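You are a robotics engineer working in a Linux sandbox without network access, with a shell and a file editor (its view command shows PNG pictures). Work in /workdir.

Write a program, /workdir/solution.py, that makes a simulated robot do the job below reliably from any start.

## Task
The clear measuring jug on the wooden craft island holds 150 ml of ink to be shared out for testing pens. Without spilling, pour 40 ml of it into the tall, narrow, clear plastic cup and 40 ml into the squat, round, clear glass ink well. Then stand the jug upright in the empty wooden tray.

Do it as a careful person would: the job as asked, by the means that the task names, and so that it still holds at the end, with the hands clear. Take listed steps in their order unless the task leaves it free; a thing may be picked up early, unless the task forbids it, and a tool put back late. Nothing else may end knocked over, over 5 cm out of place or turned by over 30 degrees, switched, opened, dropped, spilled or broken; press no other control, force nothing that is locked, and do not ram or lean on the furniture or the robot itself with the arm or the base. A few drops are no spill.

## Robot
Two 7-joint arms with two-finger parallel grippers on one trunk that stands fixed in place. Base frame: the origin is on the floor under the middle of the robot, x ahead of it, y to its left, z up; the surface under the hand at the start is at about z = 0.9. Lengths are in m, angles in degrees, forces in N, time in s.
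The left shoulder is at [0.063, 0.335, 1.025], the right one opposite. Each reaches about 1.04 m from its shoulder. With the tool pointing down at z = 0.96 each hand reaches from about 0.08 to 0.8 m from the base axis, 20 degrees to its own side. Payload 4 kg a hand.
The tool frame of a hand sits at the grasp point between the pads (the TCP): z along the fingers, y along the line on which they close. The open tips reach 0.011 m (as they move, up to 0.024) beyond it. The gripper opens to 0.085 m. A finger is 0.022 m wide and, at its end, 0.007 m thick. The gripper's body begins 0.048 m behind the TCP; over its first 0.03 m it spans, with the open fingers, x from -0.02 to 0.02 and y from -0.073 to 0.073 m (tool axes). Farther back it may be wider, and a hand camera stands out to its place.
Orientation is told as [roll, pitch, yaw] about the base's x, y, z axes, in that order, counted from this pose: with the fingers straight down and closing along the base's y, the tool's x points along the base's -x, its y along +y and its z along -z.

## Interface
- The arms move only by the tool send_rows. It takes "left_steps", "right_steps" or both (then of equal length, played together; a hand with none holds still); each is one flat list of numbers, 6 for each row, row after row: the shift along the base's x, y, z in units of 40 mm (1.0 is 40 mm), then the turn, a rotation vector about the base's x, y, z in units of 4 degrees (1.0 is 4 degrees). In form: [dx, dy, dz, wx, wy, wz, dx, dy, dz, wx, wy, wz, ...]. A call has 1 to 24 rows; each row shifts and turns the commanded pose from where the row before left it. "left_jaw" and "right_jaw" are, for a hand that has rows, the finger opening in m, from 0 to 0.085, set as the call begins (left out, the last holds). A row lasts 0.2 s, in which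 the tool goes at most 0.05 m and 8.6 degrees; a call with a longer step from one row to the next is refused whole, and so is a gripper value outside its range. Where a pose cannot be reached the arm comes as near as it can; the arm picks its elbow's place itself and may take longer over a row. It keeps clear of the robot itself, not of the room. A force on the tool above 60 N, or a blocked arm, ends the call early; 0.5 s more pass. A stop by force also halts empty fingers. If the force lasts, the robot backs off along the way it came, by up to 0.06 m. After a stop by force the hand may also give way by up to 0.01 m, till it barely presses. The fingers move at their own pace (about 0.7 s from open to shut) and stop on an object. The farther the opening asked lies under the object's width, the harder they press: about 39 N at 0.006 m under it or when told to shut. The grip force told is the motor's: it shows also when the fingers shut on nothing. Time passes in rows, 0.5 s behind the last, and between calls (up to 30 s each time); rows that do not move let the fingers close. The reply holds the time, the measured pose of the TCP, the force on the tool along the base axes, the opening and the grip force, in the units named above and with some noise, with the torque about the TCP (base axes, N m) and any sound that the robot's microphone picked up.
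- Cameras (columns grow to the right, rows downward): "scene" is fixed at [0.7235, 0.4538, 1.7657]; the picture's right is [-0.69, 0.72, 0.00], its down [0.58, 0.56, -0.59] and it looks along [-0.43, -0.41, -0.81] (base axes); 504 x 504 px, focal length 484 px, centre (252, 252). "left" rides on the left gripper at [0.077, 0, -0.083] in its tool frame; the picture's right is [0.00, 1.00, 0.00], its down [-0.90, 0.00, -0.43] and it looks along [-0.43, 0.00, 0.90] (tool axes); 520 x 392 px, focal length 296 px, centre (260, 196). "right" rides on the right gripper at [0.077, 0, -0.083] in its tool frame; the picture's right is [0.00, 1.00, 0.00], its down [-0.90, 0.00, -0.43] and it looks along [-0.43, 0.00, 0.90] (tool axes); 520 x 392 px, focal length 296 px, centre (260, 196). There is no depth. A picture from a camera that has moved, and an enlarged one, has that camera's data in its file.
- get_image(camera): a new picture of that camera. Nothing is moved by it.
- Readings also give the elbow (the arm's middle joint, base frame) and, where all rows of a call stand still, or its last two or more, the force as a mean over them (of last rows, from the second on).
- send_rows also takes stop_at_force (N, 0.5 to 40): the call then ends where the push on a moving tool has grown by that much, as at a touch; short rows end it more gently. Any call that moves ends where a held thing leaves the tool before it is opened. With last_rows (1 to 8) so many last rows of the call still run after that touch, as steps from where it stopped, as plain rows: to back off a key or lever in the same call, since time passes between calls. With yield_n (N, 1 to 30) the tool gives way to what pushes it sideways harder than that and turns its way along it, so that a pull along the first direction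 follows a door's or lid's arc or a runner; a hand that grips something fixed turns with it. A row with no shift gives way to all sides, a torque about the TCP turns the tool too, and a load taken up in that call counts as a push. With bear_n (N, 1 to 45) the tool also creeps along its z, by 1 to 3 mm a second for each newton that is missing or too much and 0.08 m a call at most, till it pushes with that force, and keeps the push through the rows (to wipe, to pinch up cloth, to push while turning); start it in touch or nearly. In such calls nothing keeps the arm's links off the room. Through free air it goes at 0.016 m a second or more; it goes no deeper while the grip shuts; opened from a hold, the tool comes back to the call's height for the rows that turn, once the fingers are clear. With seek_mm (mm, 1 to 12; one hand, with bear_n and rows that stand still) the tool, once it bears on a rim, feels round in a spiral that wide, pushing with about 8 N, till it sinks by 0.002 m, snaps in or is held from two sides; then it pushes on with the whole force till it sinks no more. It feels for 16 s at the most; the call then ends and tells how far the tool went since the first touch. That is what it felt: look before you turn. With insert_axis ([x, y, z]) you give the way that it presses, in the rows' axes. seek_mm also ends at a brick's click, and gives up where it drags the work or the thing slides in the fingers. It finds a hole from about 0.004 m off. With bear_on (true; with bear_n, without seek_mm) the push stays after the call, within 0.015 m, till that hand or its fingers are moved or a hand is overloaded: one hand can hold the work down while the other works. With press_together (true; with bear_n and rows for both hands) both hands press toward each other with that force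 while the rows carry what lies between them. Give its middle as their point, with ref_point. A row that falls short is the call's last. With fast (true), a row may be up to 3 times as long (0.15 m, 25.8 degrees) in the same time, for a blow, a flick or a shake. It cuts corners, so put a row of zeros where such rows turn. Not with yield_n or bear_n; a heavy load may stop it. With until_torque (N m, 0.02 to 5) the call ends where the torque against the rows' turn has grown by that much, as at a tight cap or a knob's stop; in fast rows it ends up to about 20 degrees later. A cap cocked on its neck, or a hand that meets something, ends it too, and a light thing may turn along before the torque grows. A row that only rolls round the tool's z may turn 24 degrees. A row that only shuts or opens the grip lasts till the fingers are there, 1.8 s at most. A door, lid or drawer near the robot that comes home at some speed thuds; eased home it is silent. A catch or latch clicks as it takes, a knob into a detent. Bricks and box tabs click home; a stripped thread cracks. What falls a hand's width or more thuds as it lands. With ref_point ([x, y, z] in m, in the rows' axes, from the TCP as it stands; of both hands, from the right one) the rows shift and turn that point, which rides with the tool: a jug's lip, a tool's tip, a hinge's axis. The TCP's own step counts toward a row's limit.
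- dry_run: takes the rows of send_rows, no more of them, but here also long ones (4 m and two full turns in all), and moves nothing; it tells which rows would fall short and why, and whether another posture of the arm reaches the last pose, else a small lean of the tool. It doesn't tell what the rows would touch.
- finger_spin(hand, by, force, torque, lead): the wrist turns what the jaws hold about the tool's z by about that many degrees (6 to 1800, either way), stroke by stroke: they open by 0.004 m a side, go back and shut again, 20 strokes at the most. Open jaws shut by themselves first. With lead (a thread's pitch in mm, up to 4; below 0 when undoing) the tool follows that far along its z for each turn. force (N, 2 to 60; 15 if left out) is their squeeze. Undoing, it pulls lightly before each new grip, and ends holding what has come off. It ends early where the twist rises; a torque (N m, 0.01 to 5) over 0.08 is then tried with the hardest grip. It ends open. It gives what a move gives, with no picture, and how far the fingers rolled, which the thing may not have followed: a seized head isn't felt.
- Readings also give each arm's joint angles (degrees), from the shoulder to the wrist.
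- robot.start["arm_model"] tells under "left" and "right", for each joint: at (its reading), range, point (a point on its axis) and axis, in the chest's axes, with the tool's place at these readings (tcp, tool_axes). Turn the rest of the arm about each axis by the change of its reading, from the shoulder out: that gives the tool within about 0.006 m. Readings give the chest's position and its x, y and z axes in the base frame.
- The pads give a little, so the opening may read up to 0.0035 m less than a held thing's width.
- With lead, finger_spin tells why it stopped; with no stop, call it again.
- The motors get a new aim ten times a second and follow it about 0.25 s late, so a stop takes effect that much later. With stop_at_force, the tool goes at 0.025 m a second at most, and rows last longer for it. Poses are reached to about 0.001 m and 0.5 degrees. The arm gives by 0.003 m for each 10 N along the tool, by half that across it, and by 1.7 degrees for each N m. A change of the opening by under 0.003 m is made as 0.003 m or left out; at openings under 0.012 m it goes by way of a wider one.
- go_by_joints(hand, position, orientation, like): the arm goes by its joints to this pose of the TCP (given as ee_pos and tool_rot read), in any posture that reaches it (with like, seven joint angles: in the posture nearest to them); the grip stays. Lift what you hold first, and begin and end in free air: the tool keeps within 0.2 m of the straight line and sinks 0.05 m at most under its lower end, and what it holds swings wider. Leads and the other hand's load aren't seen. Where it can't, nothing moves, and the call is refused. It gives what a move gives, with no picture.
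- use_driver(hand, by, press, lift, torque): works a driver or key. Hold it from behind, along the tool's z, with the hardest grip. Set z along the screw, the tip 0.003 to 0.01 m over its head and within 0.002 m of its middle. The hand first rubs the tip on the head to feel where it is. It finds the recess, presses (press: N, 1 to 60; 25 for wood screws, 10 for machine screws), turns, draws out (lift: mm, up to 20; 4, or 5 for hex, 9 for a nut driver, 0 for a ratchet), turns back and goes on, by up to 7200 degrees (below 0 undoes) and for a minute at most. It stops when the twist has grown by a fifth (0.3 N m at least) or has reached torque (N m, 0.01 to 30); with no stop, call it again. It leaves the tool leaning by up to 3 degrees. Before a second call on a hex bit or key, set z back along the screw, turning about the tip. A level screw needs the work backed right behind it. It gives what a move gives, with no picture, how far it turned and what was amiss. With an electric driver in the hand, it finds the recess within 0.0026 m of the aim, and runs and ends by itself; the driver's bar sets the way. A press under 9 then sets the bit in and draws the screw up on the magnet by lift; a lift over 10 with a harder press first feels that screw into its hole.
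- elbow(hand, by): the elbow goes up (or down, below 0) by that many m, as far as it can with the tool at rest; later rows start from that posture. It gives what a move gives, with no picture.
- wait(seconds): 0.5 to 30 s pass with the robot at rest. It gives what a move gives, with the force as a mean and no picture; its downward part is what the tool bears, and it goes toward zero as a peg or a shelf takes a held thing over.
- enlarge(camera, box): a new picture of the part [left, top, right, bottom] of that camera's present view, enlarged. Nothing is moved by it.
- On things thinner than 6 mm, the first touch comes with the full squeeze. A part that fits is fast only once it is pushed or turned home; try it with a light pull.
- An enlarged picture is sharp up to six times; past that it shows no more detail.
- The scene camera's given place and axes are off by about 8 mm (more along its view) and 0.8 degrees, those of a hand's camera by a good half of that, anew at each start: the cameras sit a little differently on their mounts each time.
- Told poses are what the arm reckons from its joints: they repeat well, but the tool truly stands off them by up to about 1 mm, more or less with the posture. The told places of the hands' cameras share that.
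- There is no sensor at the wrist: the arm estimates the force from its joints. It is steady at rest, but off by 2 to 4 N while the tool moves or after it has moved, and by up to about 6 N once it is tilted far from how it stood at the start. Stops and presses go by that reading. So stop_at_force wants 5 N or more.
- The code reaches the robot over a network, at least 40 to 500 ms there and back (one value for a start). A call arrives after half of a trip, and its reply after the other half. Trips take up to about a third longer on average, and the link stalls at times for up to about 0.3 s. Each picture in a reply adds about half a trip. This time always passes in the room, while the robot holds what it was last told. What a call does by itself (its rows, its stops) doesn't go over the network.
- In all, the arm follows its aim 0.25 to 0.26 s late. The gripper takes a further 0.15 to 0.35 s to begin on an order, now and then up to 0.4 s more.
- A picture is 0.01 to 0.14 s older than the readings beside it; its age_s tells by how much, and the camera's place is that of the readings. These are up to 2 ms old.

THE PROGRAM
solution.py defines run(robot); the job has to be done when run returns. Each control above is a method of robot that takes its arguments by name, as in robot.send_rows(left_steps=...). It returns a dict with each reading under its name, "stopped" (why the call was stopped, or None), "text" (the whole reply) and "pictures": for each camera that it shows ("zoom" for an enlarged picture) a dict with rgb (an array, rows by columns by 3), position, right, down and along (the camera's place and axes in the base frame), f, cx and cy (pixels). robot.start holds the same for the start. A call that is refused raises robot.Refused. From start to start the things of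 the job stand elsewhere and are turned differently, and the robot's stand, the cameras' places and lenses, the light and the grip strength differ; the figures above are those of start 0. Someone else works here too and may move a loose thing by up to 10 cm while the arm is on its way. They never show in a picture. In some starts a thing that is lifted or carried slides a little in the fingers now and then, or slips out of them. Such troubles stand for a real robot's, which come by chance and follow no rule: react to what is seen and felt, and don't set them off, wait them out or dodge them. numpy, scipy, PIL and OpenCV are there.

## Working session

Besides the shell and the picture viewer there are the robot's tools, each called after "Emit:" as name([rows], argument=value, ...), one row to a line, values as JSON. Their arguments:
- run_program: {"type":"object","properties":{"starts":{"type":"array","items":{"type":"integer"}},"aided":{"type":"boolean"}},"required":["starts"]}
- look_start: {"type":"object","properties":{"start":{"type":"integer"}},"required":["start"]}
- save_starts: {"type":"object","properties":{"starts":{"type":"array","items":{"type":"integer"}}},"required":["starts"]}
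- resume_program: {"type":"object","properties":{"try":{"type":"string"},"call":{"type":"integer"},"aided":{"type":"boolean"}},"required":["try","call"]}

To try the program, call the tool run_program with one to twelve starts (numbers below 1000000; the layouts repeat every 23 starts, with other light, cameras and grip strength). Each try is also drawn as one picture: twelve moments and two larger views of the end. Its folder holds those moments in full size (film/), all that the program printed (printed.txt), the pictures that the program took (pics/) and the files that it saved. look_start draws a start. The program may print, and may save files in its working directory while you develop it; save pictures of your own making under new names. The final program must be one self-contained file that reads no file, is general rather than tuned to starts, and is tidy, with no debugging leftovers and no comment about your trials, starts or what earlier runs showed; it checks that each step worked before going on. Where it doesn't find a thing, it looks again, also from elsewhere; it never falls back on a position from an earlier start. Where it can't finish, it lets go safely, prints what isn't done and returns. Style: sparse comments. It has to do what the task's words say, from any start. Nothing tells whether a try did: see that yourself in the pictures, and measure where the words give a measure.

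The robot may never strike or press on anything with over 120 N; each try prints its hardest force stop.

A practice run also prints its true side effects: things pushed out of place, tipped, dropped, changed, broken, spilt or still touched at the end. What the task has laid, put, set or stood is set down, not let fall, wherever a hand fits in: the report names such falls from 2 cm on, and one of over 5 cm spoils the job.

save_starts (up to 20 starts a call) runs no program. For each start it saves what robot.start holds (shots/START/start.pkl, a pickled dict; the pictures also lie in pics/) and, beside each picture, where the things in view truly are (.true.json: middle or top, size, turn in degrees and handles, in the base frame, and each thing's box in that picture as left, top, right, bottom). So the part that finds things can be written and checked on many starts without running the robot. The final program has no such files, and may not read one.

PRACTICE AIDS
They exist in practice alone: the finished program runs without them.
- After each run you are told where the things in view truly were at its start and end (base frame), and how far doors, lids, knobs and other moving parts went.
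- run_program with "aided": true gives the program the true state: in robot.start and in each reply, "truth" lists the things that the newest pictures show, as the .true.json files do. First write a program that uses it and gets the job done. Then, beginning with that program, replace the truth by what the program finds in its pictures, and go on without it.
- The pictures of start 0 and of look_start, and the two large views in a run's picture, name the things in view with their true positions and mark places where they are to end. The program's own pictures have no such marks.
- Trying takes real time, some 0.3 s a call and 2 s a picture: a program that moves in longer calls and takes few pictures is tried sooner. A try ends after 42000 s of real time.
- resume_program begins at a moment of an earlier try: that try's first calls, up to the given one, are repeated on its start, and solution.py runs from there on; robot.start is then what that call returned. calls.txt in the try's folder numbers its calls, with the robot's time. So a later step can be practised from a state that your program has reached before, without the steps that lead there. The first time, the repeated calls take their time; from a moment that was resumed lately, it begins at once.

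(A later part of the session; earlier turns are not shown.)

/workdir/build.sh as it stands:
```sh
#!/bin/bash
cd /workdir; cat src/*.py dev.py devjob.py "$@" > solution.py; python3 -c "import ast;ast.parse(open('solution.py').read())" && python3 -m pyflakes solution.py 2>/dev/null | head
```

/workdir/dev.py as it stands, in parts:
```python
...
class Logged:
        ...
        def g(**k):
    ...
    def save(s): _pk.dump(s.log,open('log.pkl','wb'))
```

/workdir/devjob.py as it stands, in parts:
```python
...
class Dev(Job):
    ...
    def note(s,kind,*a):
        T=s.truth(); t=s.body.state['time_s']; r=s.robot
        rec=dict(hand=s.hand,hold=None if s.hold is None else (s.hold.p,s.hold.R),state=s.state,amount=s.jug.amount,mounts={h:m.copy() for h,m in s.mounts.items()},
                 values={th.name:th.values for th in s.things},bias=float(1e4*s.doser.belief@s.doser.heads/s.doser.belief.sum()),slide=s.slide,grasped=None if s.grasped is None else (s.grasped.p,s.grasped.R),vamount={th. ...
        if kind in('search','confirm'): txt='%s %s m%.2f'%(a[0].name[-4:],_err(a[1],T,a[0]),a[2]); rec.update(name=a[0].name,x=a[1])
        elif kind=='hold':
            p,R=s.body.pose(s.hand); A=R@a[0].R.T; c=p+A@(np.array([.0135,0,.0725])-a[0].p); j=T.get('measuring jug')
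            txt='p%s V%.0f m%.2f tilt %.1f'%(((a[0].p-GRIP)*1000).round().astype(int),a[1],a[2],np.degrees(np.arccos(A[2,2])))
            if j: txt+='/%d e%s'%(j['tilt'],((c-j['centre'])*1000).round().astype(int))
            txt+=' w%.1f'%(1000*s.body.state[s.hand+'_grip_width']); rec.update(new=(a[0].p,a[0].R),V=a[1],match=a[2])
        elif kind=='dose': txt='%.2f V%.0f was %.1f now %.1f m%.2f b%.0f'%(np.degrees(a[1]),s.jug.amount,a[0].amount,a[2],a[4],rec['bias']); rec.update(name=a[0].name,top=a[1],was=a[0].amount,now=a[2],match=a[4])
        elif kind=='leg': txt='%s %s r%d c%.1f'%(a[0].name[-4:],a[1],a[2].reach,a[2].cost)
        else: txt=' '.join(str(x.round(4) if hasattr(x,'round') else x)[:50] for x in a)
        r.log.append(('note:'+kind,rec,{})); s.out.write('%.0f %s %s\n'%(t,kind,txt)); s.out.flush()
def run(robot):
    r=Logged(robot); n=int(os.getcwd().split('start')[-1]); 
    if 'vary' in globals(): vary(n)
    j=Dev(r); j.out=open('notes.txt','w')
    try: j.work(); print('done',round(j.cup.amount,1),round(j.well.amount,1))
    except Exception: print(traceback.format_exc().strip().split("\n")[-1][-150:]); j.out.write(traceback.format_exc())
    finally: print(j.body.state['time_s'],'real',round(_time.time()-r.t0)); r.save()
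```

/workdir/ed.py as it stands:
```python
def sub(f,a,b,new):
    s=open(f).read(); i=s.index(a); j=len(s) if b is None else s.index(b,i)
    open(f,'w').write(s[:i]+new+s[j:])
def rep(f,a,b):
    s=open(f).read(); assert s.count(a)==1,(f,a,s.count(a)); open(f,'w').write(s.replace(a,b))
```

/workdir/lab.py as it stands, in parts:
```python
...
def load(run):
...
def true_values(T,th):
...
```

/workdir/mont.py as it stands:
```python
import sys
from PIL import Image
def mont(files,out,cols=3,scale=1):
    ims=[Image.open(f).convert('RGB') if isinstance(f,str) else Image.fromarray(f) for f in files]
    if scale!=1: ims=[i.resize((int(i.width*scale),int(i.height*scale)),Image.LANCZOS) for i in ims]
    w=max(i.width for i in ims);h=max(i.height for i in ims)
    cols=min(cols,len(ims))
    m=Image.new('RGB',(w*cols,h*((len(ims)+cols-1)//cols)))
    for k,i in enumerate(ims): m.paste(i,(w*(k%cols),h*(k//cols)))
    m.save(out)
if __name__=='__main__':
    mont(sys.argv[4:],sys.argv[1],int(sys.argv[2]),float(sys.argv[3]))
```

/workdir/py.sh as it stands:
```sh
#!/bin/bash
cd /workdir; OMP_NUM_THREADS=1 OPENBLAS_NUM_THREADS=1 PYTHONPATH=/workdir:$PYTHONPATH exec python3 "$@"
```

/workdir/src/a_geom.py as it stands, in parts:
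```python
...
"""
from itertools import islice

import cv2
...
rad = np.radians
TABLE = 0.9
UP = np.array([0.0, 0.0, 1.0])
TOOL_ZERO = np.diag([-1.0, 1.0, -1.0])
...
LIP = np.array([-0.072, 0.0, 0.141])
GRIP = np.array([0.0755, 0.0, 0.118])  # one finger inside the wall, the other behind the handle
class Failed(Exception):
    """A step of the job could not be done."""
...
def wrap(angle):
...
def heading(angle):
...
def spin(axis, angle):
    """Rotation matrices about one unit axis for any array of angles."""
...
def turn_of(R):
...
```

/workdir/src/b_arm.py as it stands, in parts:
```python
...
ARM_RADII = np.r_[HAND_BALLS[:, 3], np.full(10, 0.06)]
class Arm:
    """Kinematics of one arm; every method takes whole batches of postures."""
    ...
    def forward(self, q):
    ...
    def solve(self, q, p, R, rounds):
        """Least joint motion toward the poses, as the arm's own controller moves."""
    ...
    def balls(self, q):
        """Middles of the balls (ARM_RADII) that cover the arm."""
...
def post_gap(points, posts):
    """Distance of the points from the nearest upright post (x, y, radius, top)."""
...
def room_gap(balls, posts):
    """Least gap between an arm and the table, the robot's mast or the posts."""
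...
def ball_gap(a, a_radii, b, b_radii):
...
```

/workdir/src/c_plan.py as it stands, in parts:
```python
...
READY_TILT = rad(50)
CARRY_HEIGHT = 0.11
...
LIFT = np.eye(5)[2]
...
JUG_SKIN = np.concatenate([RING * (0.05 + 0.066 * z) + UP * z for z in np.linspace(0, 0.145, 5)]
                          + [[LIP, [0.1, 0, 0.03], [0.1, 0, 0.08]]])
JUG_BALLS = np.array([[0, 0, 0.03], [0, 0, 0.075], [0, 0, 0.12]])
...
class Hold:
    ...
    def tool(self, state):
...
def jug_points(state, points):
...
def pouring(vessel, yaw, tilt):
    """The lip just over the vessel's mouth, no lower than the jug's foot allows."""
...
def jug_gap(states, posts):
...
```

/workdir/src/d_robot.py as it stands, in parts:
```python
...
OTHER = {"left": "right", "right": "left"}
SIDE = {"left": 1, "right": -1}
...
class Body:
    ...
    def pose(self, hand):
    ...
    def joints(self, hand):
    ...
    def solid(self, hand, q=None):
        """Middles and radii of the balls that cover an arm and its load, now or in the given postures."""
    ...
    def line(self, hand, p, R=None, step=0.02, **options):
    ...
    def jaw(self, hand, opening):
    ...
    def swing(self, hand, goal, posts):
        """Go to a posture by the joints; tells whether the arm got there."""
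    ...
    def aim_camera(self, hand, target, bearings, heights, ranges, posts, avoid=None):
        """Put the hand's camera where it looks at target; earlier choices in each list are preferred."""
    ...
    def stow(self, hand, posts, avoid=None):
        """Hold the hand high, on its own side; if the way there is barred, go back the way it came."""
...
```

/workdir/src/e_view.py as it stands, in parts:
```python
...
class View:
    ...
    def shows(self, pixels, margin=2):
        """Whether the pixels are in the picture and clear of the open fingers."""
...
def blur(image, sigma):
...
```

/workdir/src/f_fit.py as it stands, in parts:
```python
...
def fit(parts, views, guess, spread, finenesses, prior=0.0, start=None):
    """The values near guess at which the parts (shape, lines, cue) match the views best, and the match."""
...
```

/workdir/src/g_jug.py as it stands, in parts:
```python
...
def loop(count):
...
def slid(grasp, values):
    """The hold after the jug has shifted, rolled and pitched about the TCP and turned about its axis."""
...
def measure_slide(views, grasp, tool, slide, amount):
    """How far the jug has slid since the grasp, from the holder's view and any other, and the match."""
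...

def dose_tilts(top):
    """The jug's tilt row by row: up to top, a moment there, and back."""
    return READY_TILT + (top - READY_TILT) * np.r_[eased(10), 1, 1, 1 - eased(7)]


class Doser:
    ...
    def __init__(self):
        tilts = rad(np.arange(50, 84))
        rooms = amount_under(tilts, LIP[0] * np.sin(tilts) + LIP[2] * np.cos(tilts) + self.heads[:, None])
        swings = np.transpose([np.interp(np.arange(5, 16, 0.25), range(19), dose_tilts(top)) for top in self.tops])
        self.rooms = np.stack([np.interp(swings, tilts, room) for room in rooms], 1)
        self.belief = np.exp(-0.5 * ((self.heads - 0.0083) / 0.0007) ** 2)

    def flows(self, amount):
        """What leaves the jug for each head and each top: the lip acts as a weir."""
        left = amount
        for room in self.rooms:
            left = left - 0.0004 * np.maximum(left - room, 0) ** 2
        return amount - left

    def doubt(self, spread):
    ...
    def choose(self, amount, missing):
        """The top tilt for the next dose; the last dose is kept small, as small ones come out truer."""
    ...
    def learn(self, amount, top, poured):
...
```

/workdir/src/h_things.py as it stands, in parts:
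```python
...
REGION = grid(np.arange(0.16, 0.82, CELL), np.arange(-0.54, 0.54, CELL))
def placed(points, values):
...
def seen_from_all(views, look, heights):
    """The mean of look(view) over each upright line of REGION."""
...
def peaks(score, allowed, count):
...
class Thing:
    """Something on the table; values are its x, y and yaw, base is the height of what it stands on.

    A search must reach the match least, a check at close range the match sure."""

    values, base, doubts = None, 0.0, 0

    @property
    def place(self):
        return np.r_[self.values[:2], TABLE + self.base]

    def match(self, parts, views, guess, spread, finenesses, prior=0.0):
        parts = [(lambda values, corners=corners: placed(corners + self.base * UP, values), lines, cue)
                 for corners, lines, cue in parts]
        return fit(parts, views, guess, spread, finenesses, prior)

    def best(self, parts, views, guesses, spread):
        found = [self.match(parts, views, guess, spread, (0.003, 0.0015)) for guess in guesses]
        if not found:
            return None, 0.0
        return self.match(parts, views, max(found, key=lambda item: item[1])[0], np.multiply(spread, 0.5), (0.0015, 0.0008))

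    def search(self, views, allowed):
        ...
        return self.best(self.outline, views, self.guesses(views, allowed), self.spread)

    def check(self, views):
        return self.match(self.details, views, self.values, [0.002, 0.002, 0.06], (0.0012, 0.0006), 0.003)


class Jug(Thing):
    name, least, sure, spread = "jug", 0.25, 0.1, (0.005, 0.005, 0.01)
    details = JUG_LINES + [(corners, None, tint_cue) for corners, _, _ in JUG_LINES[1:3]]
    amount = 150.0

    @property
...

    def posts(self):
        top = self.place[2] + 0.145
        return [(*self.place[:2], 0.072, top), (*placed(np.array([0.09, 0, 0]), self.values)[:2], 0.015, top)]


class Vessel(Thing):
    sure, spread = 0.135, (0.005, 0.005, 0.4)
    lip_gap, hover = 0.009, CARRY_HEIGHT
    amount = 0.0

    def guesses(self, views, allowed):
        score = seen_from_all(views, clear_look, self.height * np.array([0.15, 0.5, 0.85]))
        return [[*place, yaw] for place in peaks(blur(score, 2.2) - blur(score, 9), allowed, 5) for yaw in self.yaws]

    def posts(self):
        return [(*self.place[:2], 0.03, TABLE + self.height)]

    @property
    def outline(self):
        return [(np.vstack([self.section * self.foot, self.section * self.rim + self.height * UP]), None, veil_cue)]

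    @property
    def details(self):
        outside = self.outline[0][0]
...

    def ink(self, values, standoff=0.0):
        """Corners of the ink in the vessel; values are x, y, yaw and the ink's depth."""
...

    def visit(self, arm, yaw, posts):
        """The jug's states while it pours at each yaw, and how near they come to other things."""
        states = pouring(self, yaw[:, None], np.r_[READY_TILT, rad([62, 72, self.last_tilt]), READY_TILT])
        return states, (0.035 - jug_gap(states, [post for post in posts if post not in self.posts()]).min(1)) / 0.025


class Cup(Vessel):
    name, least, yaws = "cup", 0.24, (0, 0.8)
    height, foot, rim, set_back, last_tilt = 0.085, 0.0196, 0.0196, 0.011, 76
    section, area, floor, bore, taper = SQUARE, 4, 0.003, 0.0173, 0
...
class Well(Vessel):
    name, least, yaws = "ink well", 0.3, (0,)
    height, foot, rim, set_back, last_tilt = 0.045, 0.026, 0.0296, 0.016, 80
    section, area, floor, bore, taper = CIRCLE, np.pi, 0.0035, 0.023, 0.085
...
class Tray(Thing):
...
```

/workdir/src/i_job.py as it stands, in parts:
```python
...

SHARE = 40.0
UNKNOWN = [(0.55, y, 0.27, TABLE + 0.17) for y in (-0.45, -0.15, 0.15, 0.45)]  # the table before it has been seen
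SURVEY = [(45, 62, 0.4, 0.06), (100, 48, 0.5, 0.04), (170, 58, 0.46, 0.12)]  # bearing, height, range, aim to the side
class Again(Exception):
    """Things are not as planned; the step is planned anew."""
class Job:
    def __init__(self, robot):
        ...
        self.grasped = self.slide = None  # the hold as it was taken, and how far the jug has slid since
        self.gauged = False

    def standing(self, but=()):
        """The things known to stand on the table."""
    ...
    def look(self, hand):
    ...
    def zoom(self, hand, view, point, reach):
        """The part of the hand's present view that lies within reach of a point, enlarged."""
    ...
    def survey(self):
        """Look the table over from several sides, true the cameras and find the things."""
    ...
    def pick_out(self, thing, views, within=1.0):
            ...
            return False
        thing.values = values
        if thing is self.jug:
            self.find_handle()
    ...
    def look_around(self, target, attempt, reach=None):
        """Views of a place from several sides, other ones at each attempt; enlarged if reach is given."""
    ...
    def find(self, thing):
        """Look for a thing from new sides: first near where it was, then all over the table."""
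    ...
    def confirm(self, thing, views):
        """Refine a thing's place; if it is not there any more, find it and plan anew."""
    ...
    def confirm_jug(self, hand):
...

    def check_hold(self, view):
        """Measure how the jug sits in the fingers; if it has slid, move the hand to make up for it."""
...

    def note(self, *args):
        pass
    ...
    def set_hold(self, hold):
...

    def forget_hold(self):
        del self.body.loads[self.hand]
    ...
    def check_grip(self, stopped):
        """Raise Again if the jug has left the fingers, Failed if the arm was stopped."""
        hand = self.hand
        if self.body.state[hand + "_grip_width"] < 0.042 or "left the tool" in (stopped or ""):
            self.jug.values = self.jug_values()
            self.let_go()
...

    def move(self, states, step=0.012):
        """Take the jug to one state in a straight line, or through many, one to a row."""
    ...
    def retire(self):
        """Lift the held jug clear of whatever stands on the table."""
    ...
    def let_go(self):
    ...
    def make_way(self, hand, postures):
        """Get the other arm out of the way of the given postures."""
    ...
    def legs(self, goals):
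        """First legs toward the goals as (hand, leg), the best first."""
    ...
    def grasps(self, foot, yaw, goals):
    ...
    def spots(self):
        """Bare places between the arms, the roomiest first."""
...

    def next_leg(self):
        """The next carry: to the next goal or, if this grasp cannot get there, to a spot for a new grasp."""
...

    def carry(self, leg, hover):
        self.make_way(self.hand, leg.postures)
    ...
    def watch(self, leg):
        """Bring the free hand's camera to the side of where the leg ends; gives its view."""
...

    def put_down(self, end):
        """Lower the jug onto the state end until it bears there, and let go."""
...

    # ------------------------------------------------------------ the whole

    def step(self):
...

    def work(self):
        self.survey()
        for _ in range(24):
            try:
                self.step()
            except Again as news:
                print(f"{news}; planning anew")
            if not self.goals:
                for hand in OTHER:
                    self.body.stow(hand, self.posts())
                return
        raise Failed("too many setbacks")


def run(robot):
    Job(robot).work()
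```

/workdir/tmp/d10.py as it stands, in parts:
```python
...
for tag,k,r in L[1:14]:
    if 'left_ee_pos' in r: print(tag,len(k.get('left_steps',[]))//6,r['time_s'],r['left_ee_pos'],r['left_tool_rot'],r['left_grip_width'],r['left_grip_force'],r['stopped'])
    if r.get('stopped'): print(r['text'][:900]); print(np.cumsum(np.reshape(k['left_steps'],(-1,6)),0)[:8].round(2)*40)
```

```bash
cd /workdir && python3 - <<'E'
from ed import *
f='src/g_jug.py'
rep(f,"(self.heads - 0.0083) / 0.0007","(self.heads - 0.0081) / 0.0007")
rep(f,"left - 0.0004 * np","left - 0.00038 * np")
rep(f,"def dose_tilts","""def swept(hold, other):
    \"\"\"How far two holds differ, as the lip's shift or the tilt's change at the jug's length.\"\"\"
    shift = np.linalg.norm((LIP - hold.p) @ hold.R - (LIP - other.p) @ other.R)
    return max(shift, 0.16 * abs(turn_of(hold.R @ other.R.T)[1]))


def dose_tilts""")

f='src/h_things.py'
rep(f,'''    A search must reach the match least, a check at close range the match sure."""

    values, base, doubts = None, 0.0, 0
''','''    A search must reach the match least, a check at close range the match sure;
    trust is the weight of such a check against what was known before."""

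    values, base, doubts, trust = None, 0.0, 0, 0.5
''')
rep(f,'''name, least, sure, spread = "jug", 0.25, 0.1, (0.005, 0.005, 0.01)''','''name, least, sure, trust, spread = "jug", 0.25, 0.1, 1.0, (0.005, 0.005, 0.01)''')
rep(f,"    amount = 150.0\n","    amount = FULL\n")
sub(f,'class Vessel(Thing):','    def posts(self):\n        return [(*self.place[:2], 0.03','''class Vessel(Thing):
    """Forms are the ways its ink may lie: (gap to the wall, height of the meniscus)."""

    sure, spread = 0.135, (0.005, 0.005, 0.4)
    lip_gap, hover = 0.0085, CARRY_HEIGHT

    def __init__(self):
        self.amount, self.doses, self.depth = 0.0, 0, 0.0
        self.barred = []  # the jug's yaws at which the pouring cannot be watched

    def guesses(self, views, allowed):
        if self.amount:
            score = seen_from_all(views, inky_look, [self.depth / 2])
        else:
            score = seen_from_all(views, clear_look, self.height * np.array([0.15, 0.5, 0.85]))
        return [[*place, yaw] for place in peaks(blur(score, 2.2) - blur(score, 9), allowed, 5) for yaw in self.yaws]

''')
sub(f,'    @property\n    def outline(self):\n        return [(np.vstack([self.section * self.foot','    def ink(self, values, standoff','''    @property
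    def outside(self):
        return np.vstack([self.section * self.foot, self.section * self.rim + self.height * UP])

    @property
    def outline(self):
        return [(self.ink(self.depth), None, ink_cue) if self.amount else (self.outside, None, veil_cue)]

    @property
    def details(self):
        outside, inside = self.outside, self.ink(self.height - self.floor)
        rim = (outside + inside)[len(self.section):] / 2
        return [(outside, None, veil_cue), (outside, None, line_cue), (rim, loop(len(rim)), line_cue), (inside, None, veil_cue)]

''')
sub(f,'    def ink(self, values, standoff','    def visit(self, arm, yaw, posts):','''    def ink(self, depth, gap=0.0):
        return np.vstack([self.section * (self.bore + self.taper * z - gap) + UP * (self.floor + z) for z in (0, depth)])

    def read(self, view):
        """The ink's depth, the vessel's values, and how clearly the ink shows."""
        def ink(gap):
            return [(lambda values: placed(self.ink(values[3], gap), values), None, ink_cue)]

        parts, spread = ink(0) + ink(0.0012) + self.shapes(self.details[:3]), np.array([0.0015, 0.0015, 0.04, 0.003])
        found = [fit(parts, [view], [*self.values, depth], spread, (0.002, 0.001), prior=0.002)
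                 for depth in np.arange(0.003, self.height - 0.008, 0.006)]
        values = fit(parts, [view], max(found, key=lambda item: item[1])[0], spread / 2, (0.0008, 0.0005, 0.0003))[0]
        match = fit(ink(0), [view], values, spread / 3, (0.0015,), 0.01)[1]
        found = [(*fit(ink(gap), [view], values, spread / 4, (0.0006, 0.0004), 0.01), meniscus) for gap, meniscus in self.forms]
        values, _, meniscus = max(found, key=lambda item: item[1])
        return max(values[3] - meniscus, 0), values[:3], match

    def check(self, views):
        """Once there is ink to be seen, it tells the place, and its amount is read as well."""
        if self.doses:
            depth, values, match = self.read(views[0])
            if match > 0.17 and depth > self.depth - 0.003:
                self.depth, self.amount = depth, 1e6 * self.area * (self.bore + self.taper * depth / 2) ** 2 * depth
                return values, match
        return (self.values, 0.0) if self.amount else super().check(views)

''')
rep(f,"""        return states, (0.035 - jug_gap(states, [post for post in posts if post not in self.posts()]).min(1)) / 0.025


class Cup""","""        barred = (np.abs(wrap(yaw[:, None] - self.barred)) < 0.45).any(1)
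        return states, np.where(barred, 1, self.crowding(states, posts))


class Cup""")
rep(f,"        return states, (0.035 - jug_gap(states, [post for post in posts if post not in self.posts()]).min(1)) / 0.025\n","""        return states, self.crowding(states, posts)

    def holds(self, jug):
        return (np.abs((jug.place - self.place) @ spin(UP, self.values[2])) < self.half - [0.05, 0.05, -1]).all()
""")
rep(f,"""    def visit(self, arm, yaw, posts):
        states = standing(self.place, yaw)[:, None]
        return states, (0.035 - jug_gap(states, posts).min(1)) / 0.025""","""    def posts(self):
        return []

    def visit(self, arm, yaw, posts):
        states = standing(self.place, yaw)[:, None]
        return states, self.crowding(states, posts)""")
sub(f,'    def match(self, parts, views','    def best(','''    def shapes(self, parts):
        return [(lambda values, corners=corners: placed(corners + self.base * UP, values), lines, cue)
                for corners, lines, cue in parts]

    def match(self, parts, views, guess, spread, finenesses, prior=0.0):
        return fit(self.shapes(parts), views, guess, spread, finenesses, prior)

''')
rep(f,"""(0.0012, 0.0006), 0.003)

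""","""(0.0012, 0.0006), 0.003)

    def crowding(self, states, posts):
        \"\"\"Above 0 where the jug comes near any other thing; above 1 too near.\"\"\"
        own = self.posts()
        return (0.035 - jug_gap(states, [post for post in posts if post not in own]).min(1)) / 0.025

""")
rep(f,"0.0196, 0.0196, 0.011, 76","0.0196, 0.0196, 0.0138, 76")
rep(f,"0.026, 0.0296, 0.016, 80","0.026, 0.0296, 0.018, 80")
rep('src/a_geom.py',"TABLE = 0.9\n","FULL, SHARE = 150.0, 40.0\nTABLE = 0.9\n")

f='src/i_job.py'
rep(f,"SHARE = 40.0\n","")
rep(f,"        self.gauged = False\n","        self.widths = []  # the grip's width at the grasp and at each measured slide\n        self.retakes = 5\n")
rep(f,"""            thing.values = values
        elif not thing.doubts""","""            thing.values = before + thing.trust * (values - before)
        elif not thing.doubts""")
sub(f,'    def check_hold(self, view):','    def note(self','''    def confirm_vessel(self, vessel, view):
        self.confirm(vessel, [self.zoom(OTHER[self.hand], view, vessel.place + 0.5 * vessel.height * UP, 0.06)])
        self.jug.amount = FULL - self.cup.amount - self.well.amount

    def check_hold(self, view):
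        """Measure how the jug sits in the fingers; if it has slid, move the hand to make up for it."""
        views = [self.look(self.hand)]
        if view is not None:
            views.append(self.zoom(OTHER[self.hand], view, jug_points(self.state, JUG_BALLS[1:2])[0], 0.1))
        slide, match = measure_slide(views, self.grasped, self.body.pose(self.hand), self.slide, self.jug.amount)
        hold = slid(self.grasped, slide)
        self.note("hold", hold, slide, match)
        tolerance = 0 if len(self.widths) == 1 else 0.0025 if self.width() < self.widths[-1] - 0.0002 else 0.0055
        if match > 0.07 and swept(hold, self.hold) > tolerance:
            self.slide = slide
            self.widths.append(self.width())
            self.doser.doubt(0.0005)
            self.set_hold(hold)
            self.move([self.state])

''')
sub(f,'    def forget_hold(self):','    def move(self, states','''    def width(self):
        return self.body.state[self.hand + "_grip_width"]

    def loose(self, narrowing=0.0011):
        """Whether the jug has slid so far that it had better be taken anew."""
        return bool(self.hand and self.retakes > 0) and (
            self.width() < self.widths[0] - narrowing or self.slide[2] < -0.011 or abs(self.slide[5]) > rad(3.2))

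    def measured_state(self):
        p, R = self.body.pose(self.hand)
        axes = R @ self.hold.R.T
        return np.r_[p + axes @ (LIP - self.hold.p), np.arctan2(-axes[0, 1], axes[1, 1]), np.arctan2(axes[2, 0], axes[2, 2])]

    def check_grip(self, stopped):
        """Raise if the jug has left the fingers or its motion was cut short."""
        if self.width() < 0.042 or "left the tool" in (stopped or ""):
            self.let_go()
            self.find(self.jug)
            raise Again("the jug slipped out of the fingers")
        if stopped:
            self.state = self.measured_state()
            self.state[4] = min(self.state[4], READY_TILT)
            self.body.line(self.hand, *self.hold.tool(self.state))
            raise (Again if stopped == "out of reach" else Failed)(f"the {self.hand} arm was stopped: {stopped}")

''')
rep(f,"""        hand = self.hand
        self.forget_hold()
        self.body.jaw(hand, 0.075)""","""        hand, state = self.hand, self.measured_state()
        self.jug.values = np.r_[jug_points(state, np.zeros((1, 3)))[0, :2], state[3]]
        self.hand = self.hold = self.state = None
        del self.body.loads[hand]
        self.body.jaw(hand, 0.075)""")
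sub(f,'    def next_leg(self):','    def carry(self, leg','''    def detour(self):
        """The best carry to a spot from which a new grasp leads on to the goals, as (spot, hand, leg)."""
        best, merit = None, (0, 0)
        for spot in self.spots():
            tried = []
            for hand, leg in self.legs([spot]):
                if len(tried) < 5 and all(abs(wrap(leg.end[3] - yaw)) > 0.6 for yaw in tried):
                    tried.append(leg.end[3])
                    for _, onward in self.grasps(spot.place, leg.end[3], self.goals)[:1]:
                        if (onward.reach, -onward.cost - leg.cost) > merit:
                            best, merit = (spot, hand, leg), (onward.reach, -onward.cost - leg.cost)
            if merit[0] == len(self.goals) and merit[1] > -2.5:
                break
        return best

    def next_leg(self):
        """The next carry: to the next goal or, if this grasp is loose or cannot get there, to a spot."""
        direct = [(self.goals[0], hand, leg) for hand, leg in self.legs(self.goals)[:1]]
        if direct and (self.goals[0] is self.tray or not self.loose()):
            return direct[0]
        detour = self.detour()
        if direct:
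            self.retakes = self.retakes - 1 if detour else 0
        elif not detour:
            raise Failed(f"no way to bring the jug to the {self.goals[0].name}")
        return detour or direct[0]

    def grasp(self, hand, leg):
        body = self.body
        p, R = leg.hold.tool(leg.start)
        above = body.arms[hand].solve(leg.q[None], (p + 0.07 * UP)[None], R[None], 6)[0][0]
        self.make_way(hand, np.vstack([np.linspace(body.joints(hand), above, 8), leg.q]))
        if not body.swing(hand, above, self.posts()):
            body.stow(hand, self.posts())
            raise Again("the way to the jug was not free")
        self.confirm_jug(hand)
        state = standing(self.jug.place, self.jug.values[2])
        p, R = leg.hold.tool(state)
        stopped = body.line(hand, p + 0.04 * UP, R) or body.line(hand, p, stop_at_force=10)
        self.hand, self.state, self.grasped, self.slide = hand, state, leg.hold, np.zeros(6)
        self.set_hold(leg.hold)
        if stopped or not 0.047 < body.jaw(hand, 0) < 0.053:
            self.let_go()
            self.find(self.jug)
            raise Again("the fingers did not close on the handle")
        self.widths = [self.width()]
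        self.move([state + 0.025 * LIFT], 0.007)
        if self.loose(0.0008):
            self.retakes -= 1
            self.put_down(state, 0.03)
            raise Again("the jug slid as it was lifted")
        self.jug.base = 0.0

''')
sub(f,'    def put_down(self, end):','    # ------------------------------------------------------------ the whole','''    def put_down(self, end, leeway=0.015):
        """Lower the jug onto the state end until it bears there, and let go."""
        p, R = self.hold.tool(end)
        stopped = (self.body.line(self.hand, p + 0.006 * UP, R, stop_at_force=9)
                   or self.body.line(self.hand, p - 0.015 * UP, step=0.002, stop_at_force=6))
        self.state = self.measured_state()
        self.note("touch", stopped, self.state[2] - end[2])
        self.check_grip(None)
        if self.state[2] > end[2] + leeway:
            self.retire()
            raise Again("the jug met something on its way down")
        self.let_go()

    def set_down(self, goal, leg):
        hand, view = self.hand, self.watch(leg)
        if goal is self.tray:
            self.confirm(goal, [self.look(hand)] + [view] * (view is not None))
        self.check_hold(view)
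        self.put_down(goal.visit(self.body.arms[hand], leg.end[3:4], [])[0][0, 0])
        self.jug.base = goal.floor
        with suppress(Again):
            self.confirm_jug(hand)
        if goal is self.tray and not goal.holds(self.jug):
            raise Again("the jug is not in the tray")

    # ------------------------------------------------------------ pouring

    def fill(self, vessel, leg):
        """Pour in doses, reading the level after each."""
        view, yaw = self.watch(leg), leg.end[3]
        if view is None:
            vessel.barred.append(yaw)
            raise Again(f"the {vessel.name} cannot be watched there")
        self.confirm_vessel(vessel, view)
        self.move([pouring(vessel, yaw, READY_TILT) + 0.03 * LIFT], 0.02)
        self.check_hold(view)
        if not self.loose():
            self.move([pouring(vessel, yaw, READY_TILT)])
            self.confirm_vessel(vessel, view)
            self.doser.doubt(0.0004)
        while vessel.amount < SHARE - 2:
            self.check_hold(view)
            if self.loose():
                raise Again("the jug has slid in the fingers")
            if vessel.doses > (8 if vessel.amount else 2):
                raise Failed(f"the level in the {vessel.name} does not rise as it should")
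            held, top = self.jug.amount, self.doser.choose(self.jug.amount, SHARE - vessel.amount)
            vessel.doses += 1
            self.move(pouring(vessel, yaw, dose_tilts(top)))
            self.robot.wait(seconds=1)
            self.confirm_vessel(vessel, view)
            self.note("dose", vessel, top, held)
            self.doser.learn(held, top, held - self.jug.amount)

''')
sub(f,'    def work(self):',None,'''    def work(self):
        self.survey()
        for _ in range(36):
            try:
                self.step()
            except Again as news:
                print(f"Planning anew: {news}.")
            if not self.goals:
                return
        raise Failed("too many setbacks")

    def leave(self):
        """Stand the jug somewhere safe if it is still held, and take the hands away."""
        for goal in [self.tray, *self.spots()] if self.hand else []:
            with suppress(Again, Failed, self.robot.Refused):
                for _, leg in self.legs([goal])[:1] if self.hand else []:
                    self.carry(leg, goal.hover)
                    self.put_down(leg.end, 0.03)
        for hand in OTHER:
            if hand != self.hand:
                self.body.stow(hand, self.posts())


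def run(robot):
    job = Job(robot)
    try:
        job.work()
    except (Failed, robot.Refused) as trouble:
        print(f"Stopped: {trouble}.")
    job.leave()
    print(f"The cup holds {job.cup.amount:.0f} ml and the ink well {job.well.amount:.0f} ml.")
    for goal in job.goals:
        print("Not done:", "standing the jug in the tray." if goal is job.tray else f"filling the {goal.name}.")
    if job.hand:
        print(f"No safe place was within reach, so the {job.hand} hand still holds the jug.")
''')
rep('src/a_geom.py',"from itertools import islice\n","from contextlib import suppress\nfrom itertools import islice\n")

f='devjob.py'
rep(f,"txt='p%s V%.0f m%.2f tilt %.1f'%(((a[0].p-GRIP)*1000).round().astype(int),a[1],a[2],np.degrees(np.arccos(A[2,2])))","txt='z%.0f p%.1f y%.1f m%.2f tilt %.1f'%(a[1][2]*1e3,*np.degrees(a[1][4:6]),a[2],np.degrees(np.arccos(A[2,2])))")
rep(f,"txt+='/%d e%s'%(j['tilt'],((c-j['centre'])*1000).round().astype(int))","txt+='/%d e%s%s'%(j['tilt'],((c-j['centre'])@A*1000).round().astype(int),((p+A@(np.array([.0935,0,.08])-a[0].p)-j['handles'][0])@A*1000).round().astype(int))")
sub(f,"        elif kind=='dose':","        elif kind=='leg'","        elif kind=='dose': txt='%.2f V%.0f +%.1f now %.1f b%.0f'%(np.degrees(a[1]),a[2],a[2]-s.jug.amount,a[0].amount,rec['bias']); rec.update(name=a[0].name,top=a[1],held=a[2],now=a[0].amount)\n")
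sub(f,"    try: j.work();",None,'''    try:
        try: j.work()
        except (Failed,robot.Refused) as e: print('STOPPED',e); j.out.write(traceback.format_exc())
        j.leave(); print('left',[g.name for g in j.goals],round(j.cup.amount,1),round(j.well.amount,1))
    except Exception: print(traceback.format_exc().strip().split("\\n")[-1][-150:]); j.out.write(traceback.format_exc())
    finally: print(j.body.state['time_s']); r.save()
''')
E
./build.sh; python3 -c "
import json,pickle
d=json.load(open('/workdir/shots/0/pics/000_scene.true.json')); print(d if not isinstance(d,list) else d[-2:]); s=pickle.load(open('/workdir/shots/0/start.pkl','rb')); print(s.keys())"; sed -n 1,30p tplan.py
```

```text
{'time_s': 0.0, 'things': [{'name': 'measuring jug', 'centre': [0.447, 0.284, 0.972], 'size': [0.173, 0.12, 0.145], 'yaw': 126.0, 'tilt': 0, 'foot_top_z': [0.9, 1.045], 'handles': [[0.4, 0.349, 0.98]], 'box': [249, 323, 354, 417]}, {'name': 'pen cup', 'centre': [0.523, 0.05, 0.942], 'size': [0.04, 0.04, 0.085], 'yaw': 6.0, 'tilt': 0, 'foot_top_z': [0.9, 0.985], 'box': [160, 305, 195, 351]}, {'name': 'ink well', 'centre': [0.325, 0.09, 0.923], 'size': [0.06, 0.058, 0.045], 'yaw': 130.0, 'tilt': 0, 'foot_top_z': [0.9, 0.945], 'box': [250, 264, 279, 298]}, {'name': 'finished work tray', 'centre': [0.369, -0.186, 0.917], 'size': [0.26, 0.2, 0.035], 'yaw': -3.0, 'tilt': 0, 'foot_top_z': [0.9, 0.935], 'box': [88, 171, 233, 289]}, {'name': 'paste pump', 'centre': [0.415, -0.4, 1.044], 'handles': [[0.396, -0.4, 1.056]], 'moves': 'slides', 'axis': [0.0, 0.0, -1.0], 'now': -0.0, 'shut_open': [0.0, 0.013], 'box': [40, 139, 89, 174]}, {'name': 'paste dispenser', 'centre': [0.396, -0.4, 0.956], 'size': [0.076, 0.076, 0.112], 'yaw': 90.0, 'tilt': 0, 'foot_top_z': [0.9, 1.012], 'box':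 [73, 152, 114, 202]}, {'name': 'swatch card', 'centre': [0.65, -0.01, 0.901], 'size': [0.06, 0.1, 0.002], 'yaw': 0.0, 'tilt': 0, 'foot_top_z': [0.9, 0.902], 'box': [83, 336, 140, 392]}, {'name': 'ink swab', 'centre': [0.6, 0.134, 0.904], 'size': [0.147, 0.006, 0.008], 'yaw': 90.0, 'tilt': 0, 'foot_top_z': [0.9, 0.908], 'box': [153, 367, 208, 422]}, {'name': 'paste pot', 'centre': [0.496, -0.4, 0.923], 'size': [0.07, 0.068, 0.045], 'yaw': 0.0, 'tilt': 0, 'foot_top_z': [0.9, 0.945], 'box': [42, 190, 77, 224]}]}
dict_keys(['stopped', 'text', 'time_s', 'left_ee_pos', 'left_tool_rot', 'left_ft_force', 'left_torque', 'left_grip_width', 'left_grip_force', 'left_joint angles', 'left_elbow', 'right_ee_pos', 'right_tool_rot', 'right_ft_force', 'right_torque', 'right_grip_width', 'right_grip_force', 'right_joint angles', 'right_elbow', 'chest position', 'chest axes', 'pictures', 'arm_model'])
import json,pickle,time
for f in('src/a_geom','src/b_arm','src/c_plan','things_tmp'): exec(open(f'{f}.py').read())
def layout(s):
    T={}
    for c in ['scene','left','right']:
        for t in json.load(open(f'shots/{s}/pics/000_{c}.true.json'))['things']: T.setdefault(t['name'],t)
    return T,pickle.load(open(f'shots/{s}/start.pkl','rb'))
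if __name__=='__main__':
  for s in range(23):
    T,st=layout(s); t0=time.time()
    cup,well,tray=[C(T[k]['centre'],rad(T[k]['yaw'])) for C,k in((Cup,'pen cup'),(Well,'ink well'),(Tray,'finished work tray'))]
    yaw=rad(T['measuring jug']['yaw']); J=np.array(T['measuring jug']['centre'])-.0135*heading(yaw); J[2]=TABLE
    posts=cup.posts()+well.posts()+tray.posts(); out=[]
    for h in('left','right'):
        L=plan_grasp(Arm(st,h),J,yaw,[cup,well,tray],posts)
        out.append((L[0].reach,round(L[0].cost,1),sum(l.reach==L[0].reach for l in L),round(np.degrees(L[0].end[3]-yaw))) if L else None)
    print(s,round(np.degrees(yaw)),out,round(time.time()-t0,1))
```

```bash
cd /workdir && python3 - <<'E'
from ed import *
rep('src/h_things.py',"if match > 0.17 and depth > self.depth - 0.003:","if match > 0.17 and (depth > self.depth - 0.003 or self.doubts):")
E
cat > mock.py <<'E'
from lab import *
import json,multiprocessing as mp,traceback,io,contextlib
def layout(s):
    T={}
    for c in ['scene','left','right']:
        for t in json.load(open(f'shots/{s}/pics/000_{c}.true.json'))['things']: T.setdefault(t['name'],t)
    return T,pickle.load(open(f'shots/{s}/start.pkl','rb'))
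class Fake:
    class Refused(Exception): pass
    def __init__(s,st):
        s.start=st; s.arms={h:Arm(st,h) for h in OTHER}; s.q={h:rad(st[h+'_joint angles']) for h in OTHER}; s.w={h:.085 for h in OTHER}; s.t=0; s.warn=[]; s.job=None; s.narrow=0
        s.aim={h:s.arms[h].forward(s.q[h])[:2] for h in OTHER}
    def reply(s,text='',stopped=None):
        r=dict(stopped=stopped,text=text,time_s=s.t)
        for h in OTHER:
            p,R,_,_=s.arms[h].forward(s.q[h]); r[h+'_ee_pos']=p; r[h+'_tool_rot']=Rotation.from_matrix(R@TOOL_ZERO).as_euler('xyz',degrees=True); r[h+'_joint angles']=np.degrees(s.q[h]); r[h+'_grip_width']=s.w[h]-s.narrow*(s.w[h]<.05)
        return r
    def clash(s,h,what):
        j=s.job; b=s.arms[h].balls(s.q[h]); o=OTHER[h]
        g=ball_gap(b,ARM_RADII,*j.body.solid(o,s.q[o])); 
        if g<0: s.warn.append('%s arm-arm %.3f'%(what,g))
        g=room_gap(b,j.true_posts(jug=what=='joints' and not j.hand))
        if g<-.003: s.warn.append('%s room %.3f'%(what,g))
    def send_rows(s,**k):
        h='left' if 'left_steps' in k else 'right'; p,R=s.aim[h]; text=''; s.t+=1
        if h+'_jaw' in k: s.w[h]=max(k[h+'_jaw'],.0492); s.narrow=0
        for r in np.reshape(k[h+'_steps'],(-1,6)):
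            if np.linalg.norm(r[:3])*.04>.05 or np.linalg.norm(r[3:])*4>8.6: raise s.Refused('row too long')
            p=p+r[:3]*.04; R=Rotation.from_rotvec(r[3:]*rad(4)).as_matrix()@R; s.t+=.2
            q,miss=s.arms[h].solve(s.q[h][None],p[None],R[None],4); s.q[h]=q[0]; s.clash(h,'rows')
            if miss[0]>.004: text='out of reach'
            j=s.job
            if j.hand==h:
                A=R@j.hold.R.T; skin=p+(JUG_SKIN-j.hold.p)@A.T
                if skin[:,2].min()<TABLE+j.floor_at(skin[:12].mean(0))+.0005 and k.get('stop_at_force'): s.aim[h]=p,R; return s.reply('','touch')
                g=post_gap(skin,j.true_posts(jug=False,tray=False)).min()
                if g<.002: s.warn.append('jug gap %.3f'%g)
        s.aim[h]=s.arms[h].forward(s.q[h])[:2] if text else (p,R)
        if text: s.warn.append('reach')
        if s.job.hand==h and len(k[h+'_steps'])>60 and s.job.rng.random()<s.job.pslide: s.narrow+=.0012
        return s.reply(text)
    def go_by_joints(s,hand,position,orientation,like):
        q0=s.q[hand]; s.t+=1+np.abs(rad(like)-q0).max()/.8
        for q in np.linspace(q0,rad(like),8): s.q[hand]=q; s.clash(hand,'joints')
        s.aim[hand]=s.arms[hand].forward(s.q[hand])[:2]; return s.reply()
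    def wait(s,seconds): s.t+=seconds
class Mock(Job):
    def true_posts(s,jug=True,tray=True):
        out=[]
        for t in s.things:
            if (t is s.jug and not jug) or (t is s.tray and not tray) or (t.name in s.moved and s.moved[t.name]=='unseen'): continue
            if t.values is not None: out+=t.posts()
        return out+s.tall
    def floor_at(s,p): return .011 if (np.abs((p-s.tray.place)@spin(UP,s.tray.values[2]))[:2]<[.13,.1]).all() else 0
    def look(s,hand): s.robot.t+=.5; return 1
    def zoom(s,*a): return 1
    def survey(s):
        for bearing, height, distance, aside in SURVEY:
            for hand, side in SIDE.items():
                if not s.body.aim_camera(hand, np.array([0.45, side * aside, TABLE]), side * rad(bearing + np.array([0, 10, -10, 20, -20])), rad([height, height + 6]), [distance, distance - 0.05], UNKNOWN): s.log.append('nosurvey')
        for t in s.things: t.values=s.true[t.name].copy()
        if not s.look_around(s.jug.place+.08*UP,0,.12): s.log.append('nohandleview')
        s.clutter=s.tall
    def confirm(s,thing,views):
        if thing.name==s.mover and thing.name not in s.moved:
            s.moved[thing.name]='seen'
            for _ in range(200):
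                v=thing.values+np.r_[s.rng.uniform(.05,.1)*heading(s.rng.uniform(0,6.3))[:2],0]; old=thing.values; thing.values=v; mine=thing.posts(); thing.values=old
                if v[0]>.28 and min(post_gap(np.array([x,y,TABLE]),s.posts(but=[thing]))-r for x,y,r,_ in mine)>.012: break
            else: return
            s.retire()
            if not s.look_around(thing.place,0): s.log.append('noview')
            thing.values=v
            if thing is s.jug: s.look_around(s.jug.place+.08*UP,0,.12)
            raise Again('moved')
        if isinstance(thing,Vessel): thing.amount=[0,19,31,40][thing.doses]
    def check_hold(s,view):
        if view is None: s.log.append('noside')
    def note(s,kind,*a):
        if kind=='leg':
            s.log.append('%s%s%d'%(a[0].name.split()[-1],a[1][0].upper() if not s.hand else '',a[2].reach))
            if isinstance(a[0],Spot) and s.hand:
                d=(a[0].place-s.swab[0])@spin(UP,s.swab[1]); g=np.hypot(max(abs(d[0])-.074,0),d[1])
                if g<.052: s.log.append('ONSWAB')
LAY=[layout(k) for k in range(23)]
def sample_layout(n,rng):
    T,st=LAY[n%23]; true={t.name:true_values(T,t) for t in(Jug(),Cup(),Well(),Tray())}
    tall=[(*T[k]['centre'][:2],.045,TABLE+.17) for k in('paste dispenser','paste pot') if k in T]
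    if n>=46:
        while 1:
            th=Jug(),Cup(),Well(),Tray(); src=LAY[n%23][0]
            for t in th: t.values=true[t.name]+np.r_[rng.normal(0,.04,2),rng.normal(0,.1) if t.name=='tray' else rng.uniform(-3,3)]
            if all(min(post_gap(np.array([x,y,TABLE]),[p for o in th if o is not t for p in o.posts()]+tall)-r for x,y,r,_ in t.posts())>.025 and .28<t.values[0]<.64 for t in th): break
        true={t.name:t.values for t in th}
    return T,st,true,tall
def one(n):
    rng=np.random.default_rng(n); T,st,true,tall=sample_layout(n,rng); r=Fake(st); j=Mock(r); r.job=j; j.true=true; j.tall=tall; j.rng=rng; j.log=[]; j.moved={}
    j.mover=rng.choice(['jug','cup','ink well','tray','','']) if n>=23 else ''; j.pslide=rng.choice([0,.25]) if n>=23 else 0
    sw=T['ink swab']; j.swab=np.array(sw['centre']),rad(sw['yaw']); bare=(REGION[...,0]>.22)&(REGION[...,0]<.68)
    c=T['swatch card']; bare&=~(np.abs((REGION-c['centre'])@spin(UP,rad(c['yaw'])))[...,:2]<[.03,.05]).all(-1); j.bare=bare; t=time.process_time(); end='ok'
    out=io.StringIO()
    try:
        with contextlib.redirect_stdout(out):
            try: j.work()
            except (Failed,r.Refused) as e: end='FAILED %s'%e
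            j.leave()
    except Exception: end='CRASH '+traceback.format_exc()[-400:]
    w={}
    for x in r.warn: k=x.rsplit(' ',1)[0] if x!='reach' else x; w[k]=min(w.get(k,9),float(x.split()[-1]) if x!='reach' else 0)
    return n,end,'%s %s mv:%s t%.0f cpu%.0f %s %s'%(end,' '.join(j.log),''.join(j.moved)[:4],r.t,time.process_time()-t,w or '',[l[15:50] for l in out.getvalue().split('\n') if l and 'moved' not in l and 'slid' not in l] or '')
if __name__=='__main__':
    ns=eval(sys.argv[1]); quiet=len(sys.argv)>2; bad=0
    with mp.Pool(2) as p:
        for n,end,txt in p.imap(one,ns):
            bad+=end!='ok'
            if not quiet or end!='ok' or '{' in txt or 'no' in txt or '[' in txt or 'SWAB' in txt: print(n,txt,flush=True)
    print('failed',bad,'of',len(ns))
E
./py.sh mock.py "range(23)"; ./py.sh -c "
from mock import *
for k,(T,st) in enumerate(LAY): print(k,*['%s %s'%(n[:3],np.round(T[n]['centre'][:2],2).tolist()) for n in('measuring jug','pen cup','ink well','finished work tray','ink swab')])" | head -23
```

```text
0 ok cupL3 cup3 well2 tray1 mv: t121 cpu9  
0 mea [0.45, 0.28] pen [0.52, 0.05] ink [0.32, 0.09] fin [0.37, -0.19] ink [0.6, 0.13]multiprocessing.pool.RemoteTraceback: 
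"""
Traceback (most recent call last):
  File "/workdir/mock.py", line 99, in one
    sw=T['ink swab']; j.swab=np.array(sw['centre']),rad(sw['yaw']); bare=(REGION[...,0]>.22)&(REGION[...,0]<.68)
       ~^^^^^^^^^^^^
KeyError: 'ink swab'
"""

The above exception was the direct cause of the following exception:

Traceback (most recent call last):
  File "/workdir/mock.py", line 114, in <module>
    for n,end,txt in p.imap(one,ns):
                     ~~~~~~^^^^^^^^
KeyError: 'ink swab'
Traceback (most recent call last):
  File "<string>", line 3, in <module>
    for k,(T,st) in enumerate(LAY): print(k,*['%s %s'%(n[:3],np.round(T[n]['centre'][:2],2).tolist()) for n in('measuring jug','pen cup','ink well','finished work tray','ink swab')])
                                                                      ~^^^
KeyError: 'ink swab'
```

```bash
cd /workdir && ./py.sh -c "
from mock import *
for k,(T,st) in enumerate(LAY): print(k,*['%s %s'%(n.split()[-1][:5],','.join(str(round(100*x)) for x in T[n]['centre'][:2])) for n in T if n!='paste pump'])
print({n:t.get('size') for T,_ in LAY for n,t in T.items()})"
```

```text
0 jug 45,28 cup 52,5 well 32,9 tray 37,-19 dispe 40,-40 card 65,-1 swab 60,13 pot 50,-40
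1 jug 59,26 cup 39,18 well 57,-7 tray 48,-22 dispe 48,-40
2 jug 49,34 cup 32,-16 well 38,7 tray 48,-31 swab 65,18
3 jug 45,29 cup 42,7 well 63,-13 tray 53,-34
4 jug 51,24 cup 36,18 well 53,8 tray 45,-15 dispe 48,-36 cloth 51,57 dial 46,93 pot 58,-36
5 jug 57,28 cup 45,8 well 45,-1 tray 54,-22 dispe 53,-44
6 jug 42,28 cup 54,16 well 43,13 tray 44,-8 dispe 40,-40 card 70,-1
7 jug 52,25 cup 45,4 well 60,9 tray 53,-18 dispe 50,-40
8 jug 50,28 cup 41,11 well 53,13 tray 39,-10 card 65,-1 swab 60,13 dispe 43,-36 cake 75,-9 pot 53,-36 cake 75,-19 cloth 46,57 erase 78,3
9 jug 59,31 cup 57,2 well 57,15 tray 54,-21 dispe 48,-40 cloth 56,57
10 jug 41,20 cup 49,-15 well 34,-8 tray 43,-30 swab 60,8 dispe 43,-48 card 65,-6
11 jug 45,20 cup 29,-3 well 45,-6 tray 46,-26 swab 60,8 dispe 37,-45 pot 47,-45
12 jug 49,23 cup 59,8 well 40,-4 tray 46,-28
13 jug 54,19 cup 45,5 well 58,-14 tray 52,-32 dispe 48,-50
14 jug 40,30 cup 49,17 well 56,4 tray 39,-15 card 65,4 swab 60,18 dispe 38,-35 pot 48,-35 cake 75,-4 cake 75,-14
15 jug 42,21 cup 48,9 well 60,-6 tray 40,-24 dispe 46,-45 swab 65,8
16 jug 49,28 cup 28,0 well 37,10 tray 37,-22 dispe 37,-40 swab 60,13 pot 47,-40 card 65,-1
17 jug 51,14 cup 48,0 well 33,12 tray 42,-22 dispe 42,-40 pot 52,-40
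18 jug 45,23 cup 62,18 well 38,0 tray 55,-12 dispe 53,-36
19 jug 38,21 cup 33,5 well 56,7 tray 48,-17 swab 65,13
20 jug 40,25 cup 35,4 well 44,3 tray 42,-17 dispe 42,-35 pot 52,-35
21 jug 40,13 cup 57,6 well 57,-7 tray 42,-28 dispe 43,-45 swab 65,8 pot 53,-45
22 jug 47,19 cup 29,8 well 46,2 tray 42,-23 swab 60,13 card 65,-1 dispe 43,-45
{'measuring jug': [0.173, 0.12, 0.145], 'pen cup': [0.04, 0.04, 0.085], 'ink well': [0.06, 0.058, 0.045], 'finished work tray': [0.26, 0.2, 0.035], 'paste pump': None, 'paste dispenser': [0.076, 0.076, 0.112], 'swatch card': [0.06, 0.1, 0.002], 'ink swab': [0.147, 0.006, 0.008], 'paste pot': [0.07, 0.068, 0.045], 'wrapping cloth': None, 'cordless iron heat dial': None, 'blue paint cake': [0.072, 0.072, 0.016], 'yellow paint cake': [0.072, 0.072, 0.016], 'art eraser': [0.052, 0.023, 0.012]}
```

```bash
cd /workdir && sed -i "s/sw=T\['ink swab'\]/sw=T.get('ink swab',dict(centre=[.65,.13,.9],yaw=90))/; s/c=T\['swatch card'\]/c=T.get('swatch card',dict(centre=[.7,0,.9],yaw=0))/" mock.py && timeout 570 ./py.sh mock.py "range(46)"
```

```text
0 ok cupL3 cup3 well2 tray1 mv: t121 cpu9  
1 ok cupL3 cup3 well2 tray1 mv: t137 cpu9 {'reach': 0, 'joints room': -0.007} 
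2 ok cupL2 cup2 well1 spot1 trayR1 tray1 mv: t164 cpu21  
3 ok cupL1 cup1 spot1 wellR2 well2 tray1 mv: t162 cpu22  
4 ok cupL3 cup3 well2 tray1 mv: t130 cpu10  
5 ok cupL2 cup2 well1 spot1 trayR1 tray1 mv: t166 cpu28  
6 ok cupL3 cup3 well2 tray1 mv: t130 cpu8  
7 ok cupL3 cup3 well2 tray1 mv: t136 cpu6  
8 ok cupL3 cup3 well2 tray1 mv: t128 cpu7  
9 ok cupL3 cup3 well2 tray1 mv: t130 cpu8 {'reach': 0, 'joints room': -0.011} 
10 ok cupR3 cup3 well2 tray1 mv: t133 cpu10  
11 ok cupR3 cup3 well2 tray1 mv: t129 cpu10  
12 ok cupL3 cup3 well2 tray1 mv: t142 cpu9 {'reach': 0} 
13 ok cupL2 cup2 well1 spot1 trayR1 tray1 mv: t153 cpu22  
14 ok cupL3 cup3 well2 tray1 noside mv: t130 cpu8  
15 ok cupL3 cup3 well2 tray1 mv: t124 cpu9  
16 ok cupL3 cup3 well2 tray1 mv: t130 cpu7  
17 ok cupL3 cup3 well2 tray1 mv: t135 cpu9  
18 ok cupL3 cup3 well2 tray1 mv: t145 cpu10  
19 ok cupL3 cup3 well2 tray1 mv: t129 cpu9  
20 ok cupL3 cup3 well2 tray1 mv: t125 cpu5  
21 ok cupR3 cup3 well2 tray1 mv: t122 cpu8  
22 ok cupL3 cup3 well2 tray1 mv: t140 cpu9  
23 ok cupL3 cupL3 cup3 spot1 cupR3 cup3 spot1 cupR3 cup3 well2 spot1 wellR2 well2 tray1 mv:jug t276 cpu168  
24 ok cupL3 cup3 well2 well2 tray1 mv:ink  t160 cpu9  
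25 ok cupL2 cup2 well1 spot1 trayR1 tray1 tray1 mv:tray t184 cpu20  
26 ok cupL1 cup1 spot1 wellR2 well2 tray1 mv: t162 cpu21  
27 ok cupL3 cupL3 cup3 spot1 wellL2 well2 tray1 mv:jug t178 cpu33  
28 ok cupL2 cup2 spot1 cupR3 cup3 well2 tray1 tray1 mv:tray t210 cpu130  
29 ok cupL3 cup3 well2 tray1 mv: t130 cpu8  
30 ok cupL3 cupL3 cup3 well2 tray1 mv:jug t160 cpu10  
31 ok cupL3 cup3 spot1 cupL3 cup3 spot1 cupL3 cup3 spot1 cupL3 cup3 well2 spot1 wellL2 well2 spot1 wellL2 well2 tray1 tray1 mv:tray t316 cpu104  
32 ok cupL3 cup3 well2 tray1 mv: t130 cpu10 {'reach': 0, 'joints room': -0.011} 
33 ok cupR3 cup3 well2 tray1 mv: t133 cpu12  
34 ok cupR3 cupL3 cup3 well2 tray1 mv:jug t164 cpu16 {'reach': 0, 'joints room': -0.014} 
35 ok cupL3 cupL3 cup3 well2 tray1 mv:jug t174 cpu16 {'reach': 0} 
36 ok cupL2 cup2 well1 well1 spot1 trayR1 tray1 mv:ink  t171 cpu27  
37 ok cupL3 cupL3 cup3 well2 spot1 wellL2 well2 spot1 wellL2 well2 spot1 wellL2 well2 spot1 wellL2 well2 tray1 noside mv:jug t320 cpu145  
38 ok cupL3 cup3 cup3 well2 tray1 mv:cup t151 cpu14  
39 ok cupL3 cup3 spot1 cupR3 cup3 spot1 wellR2 well2 tray1 mv: t199 cpu102  
```

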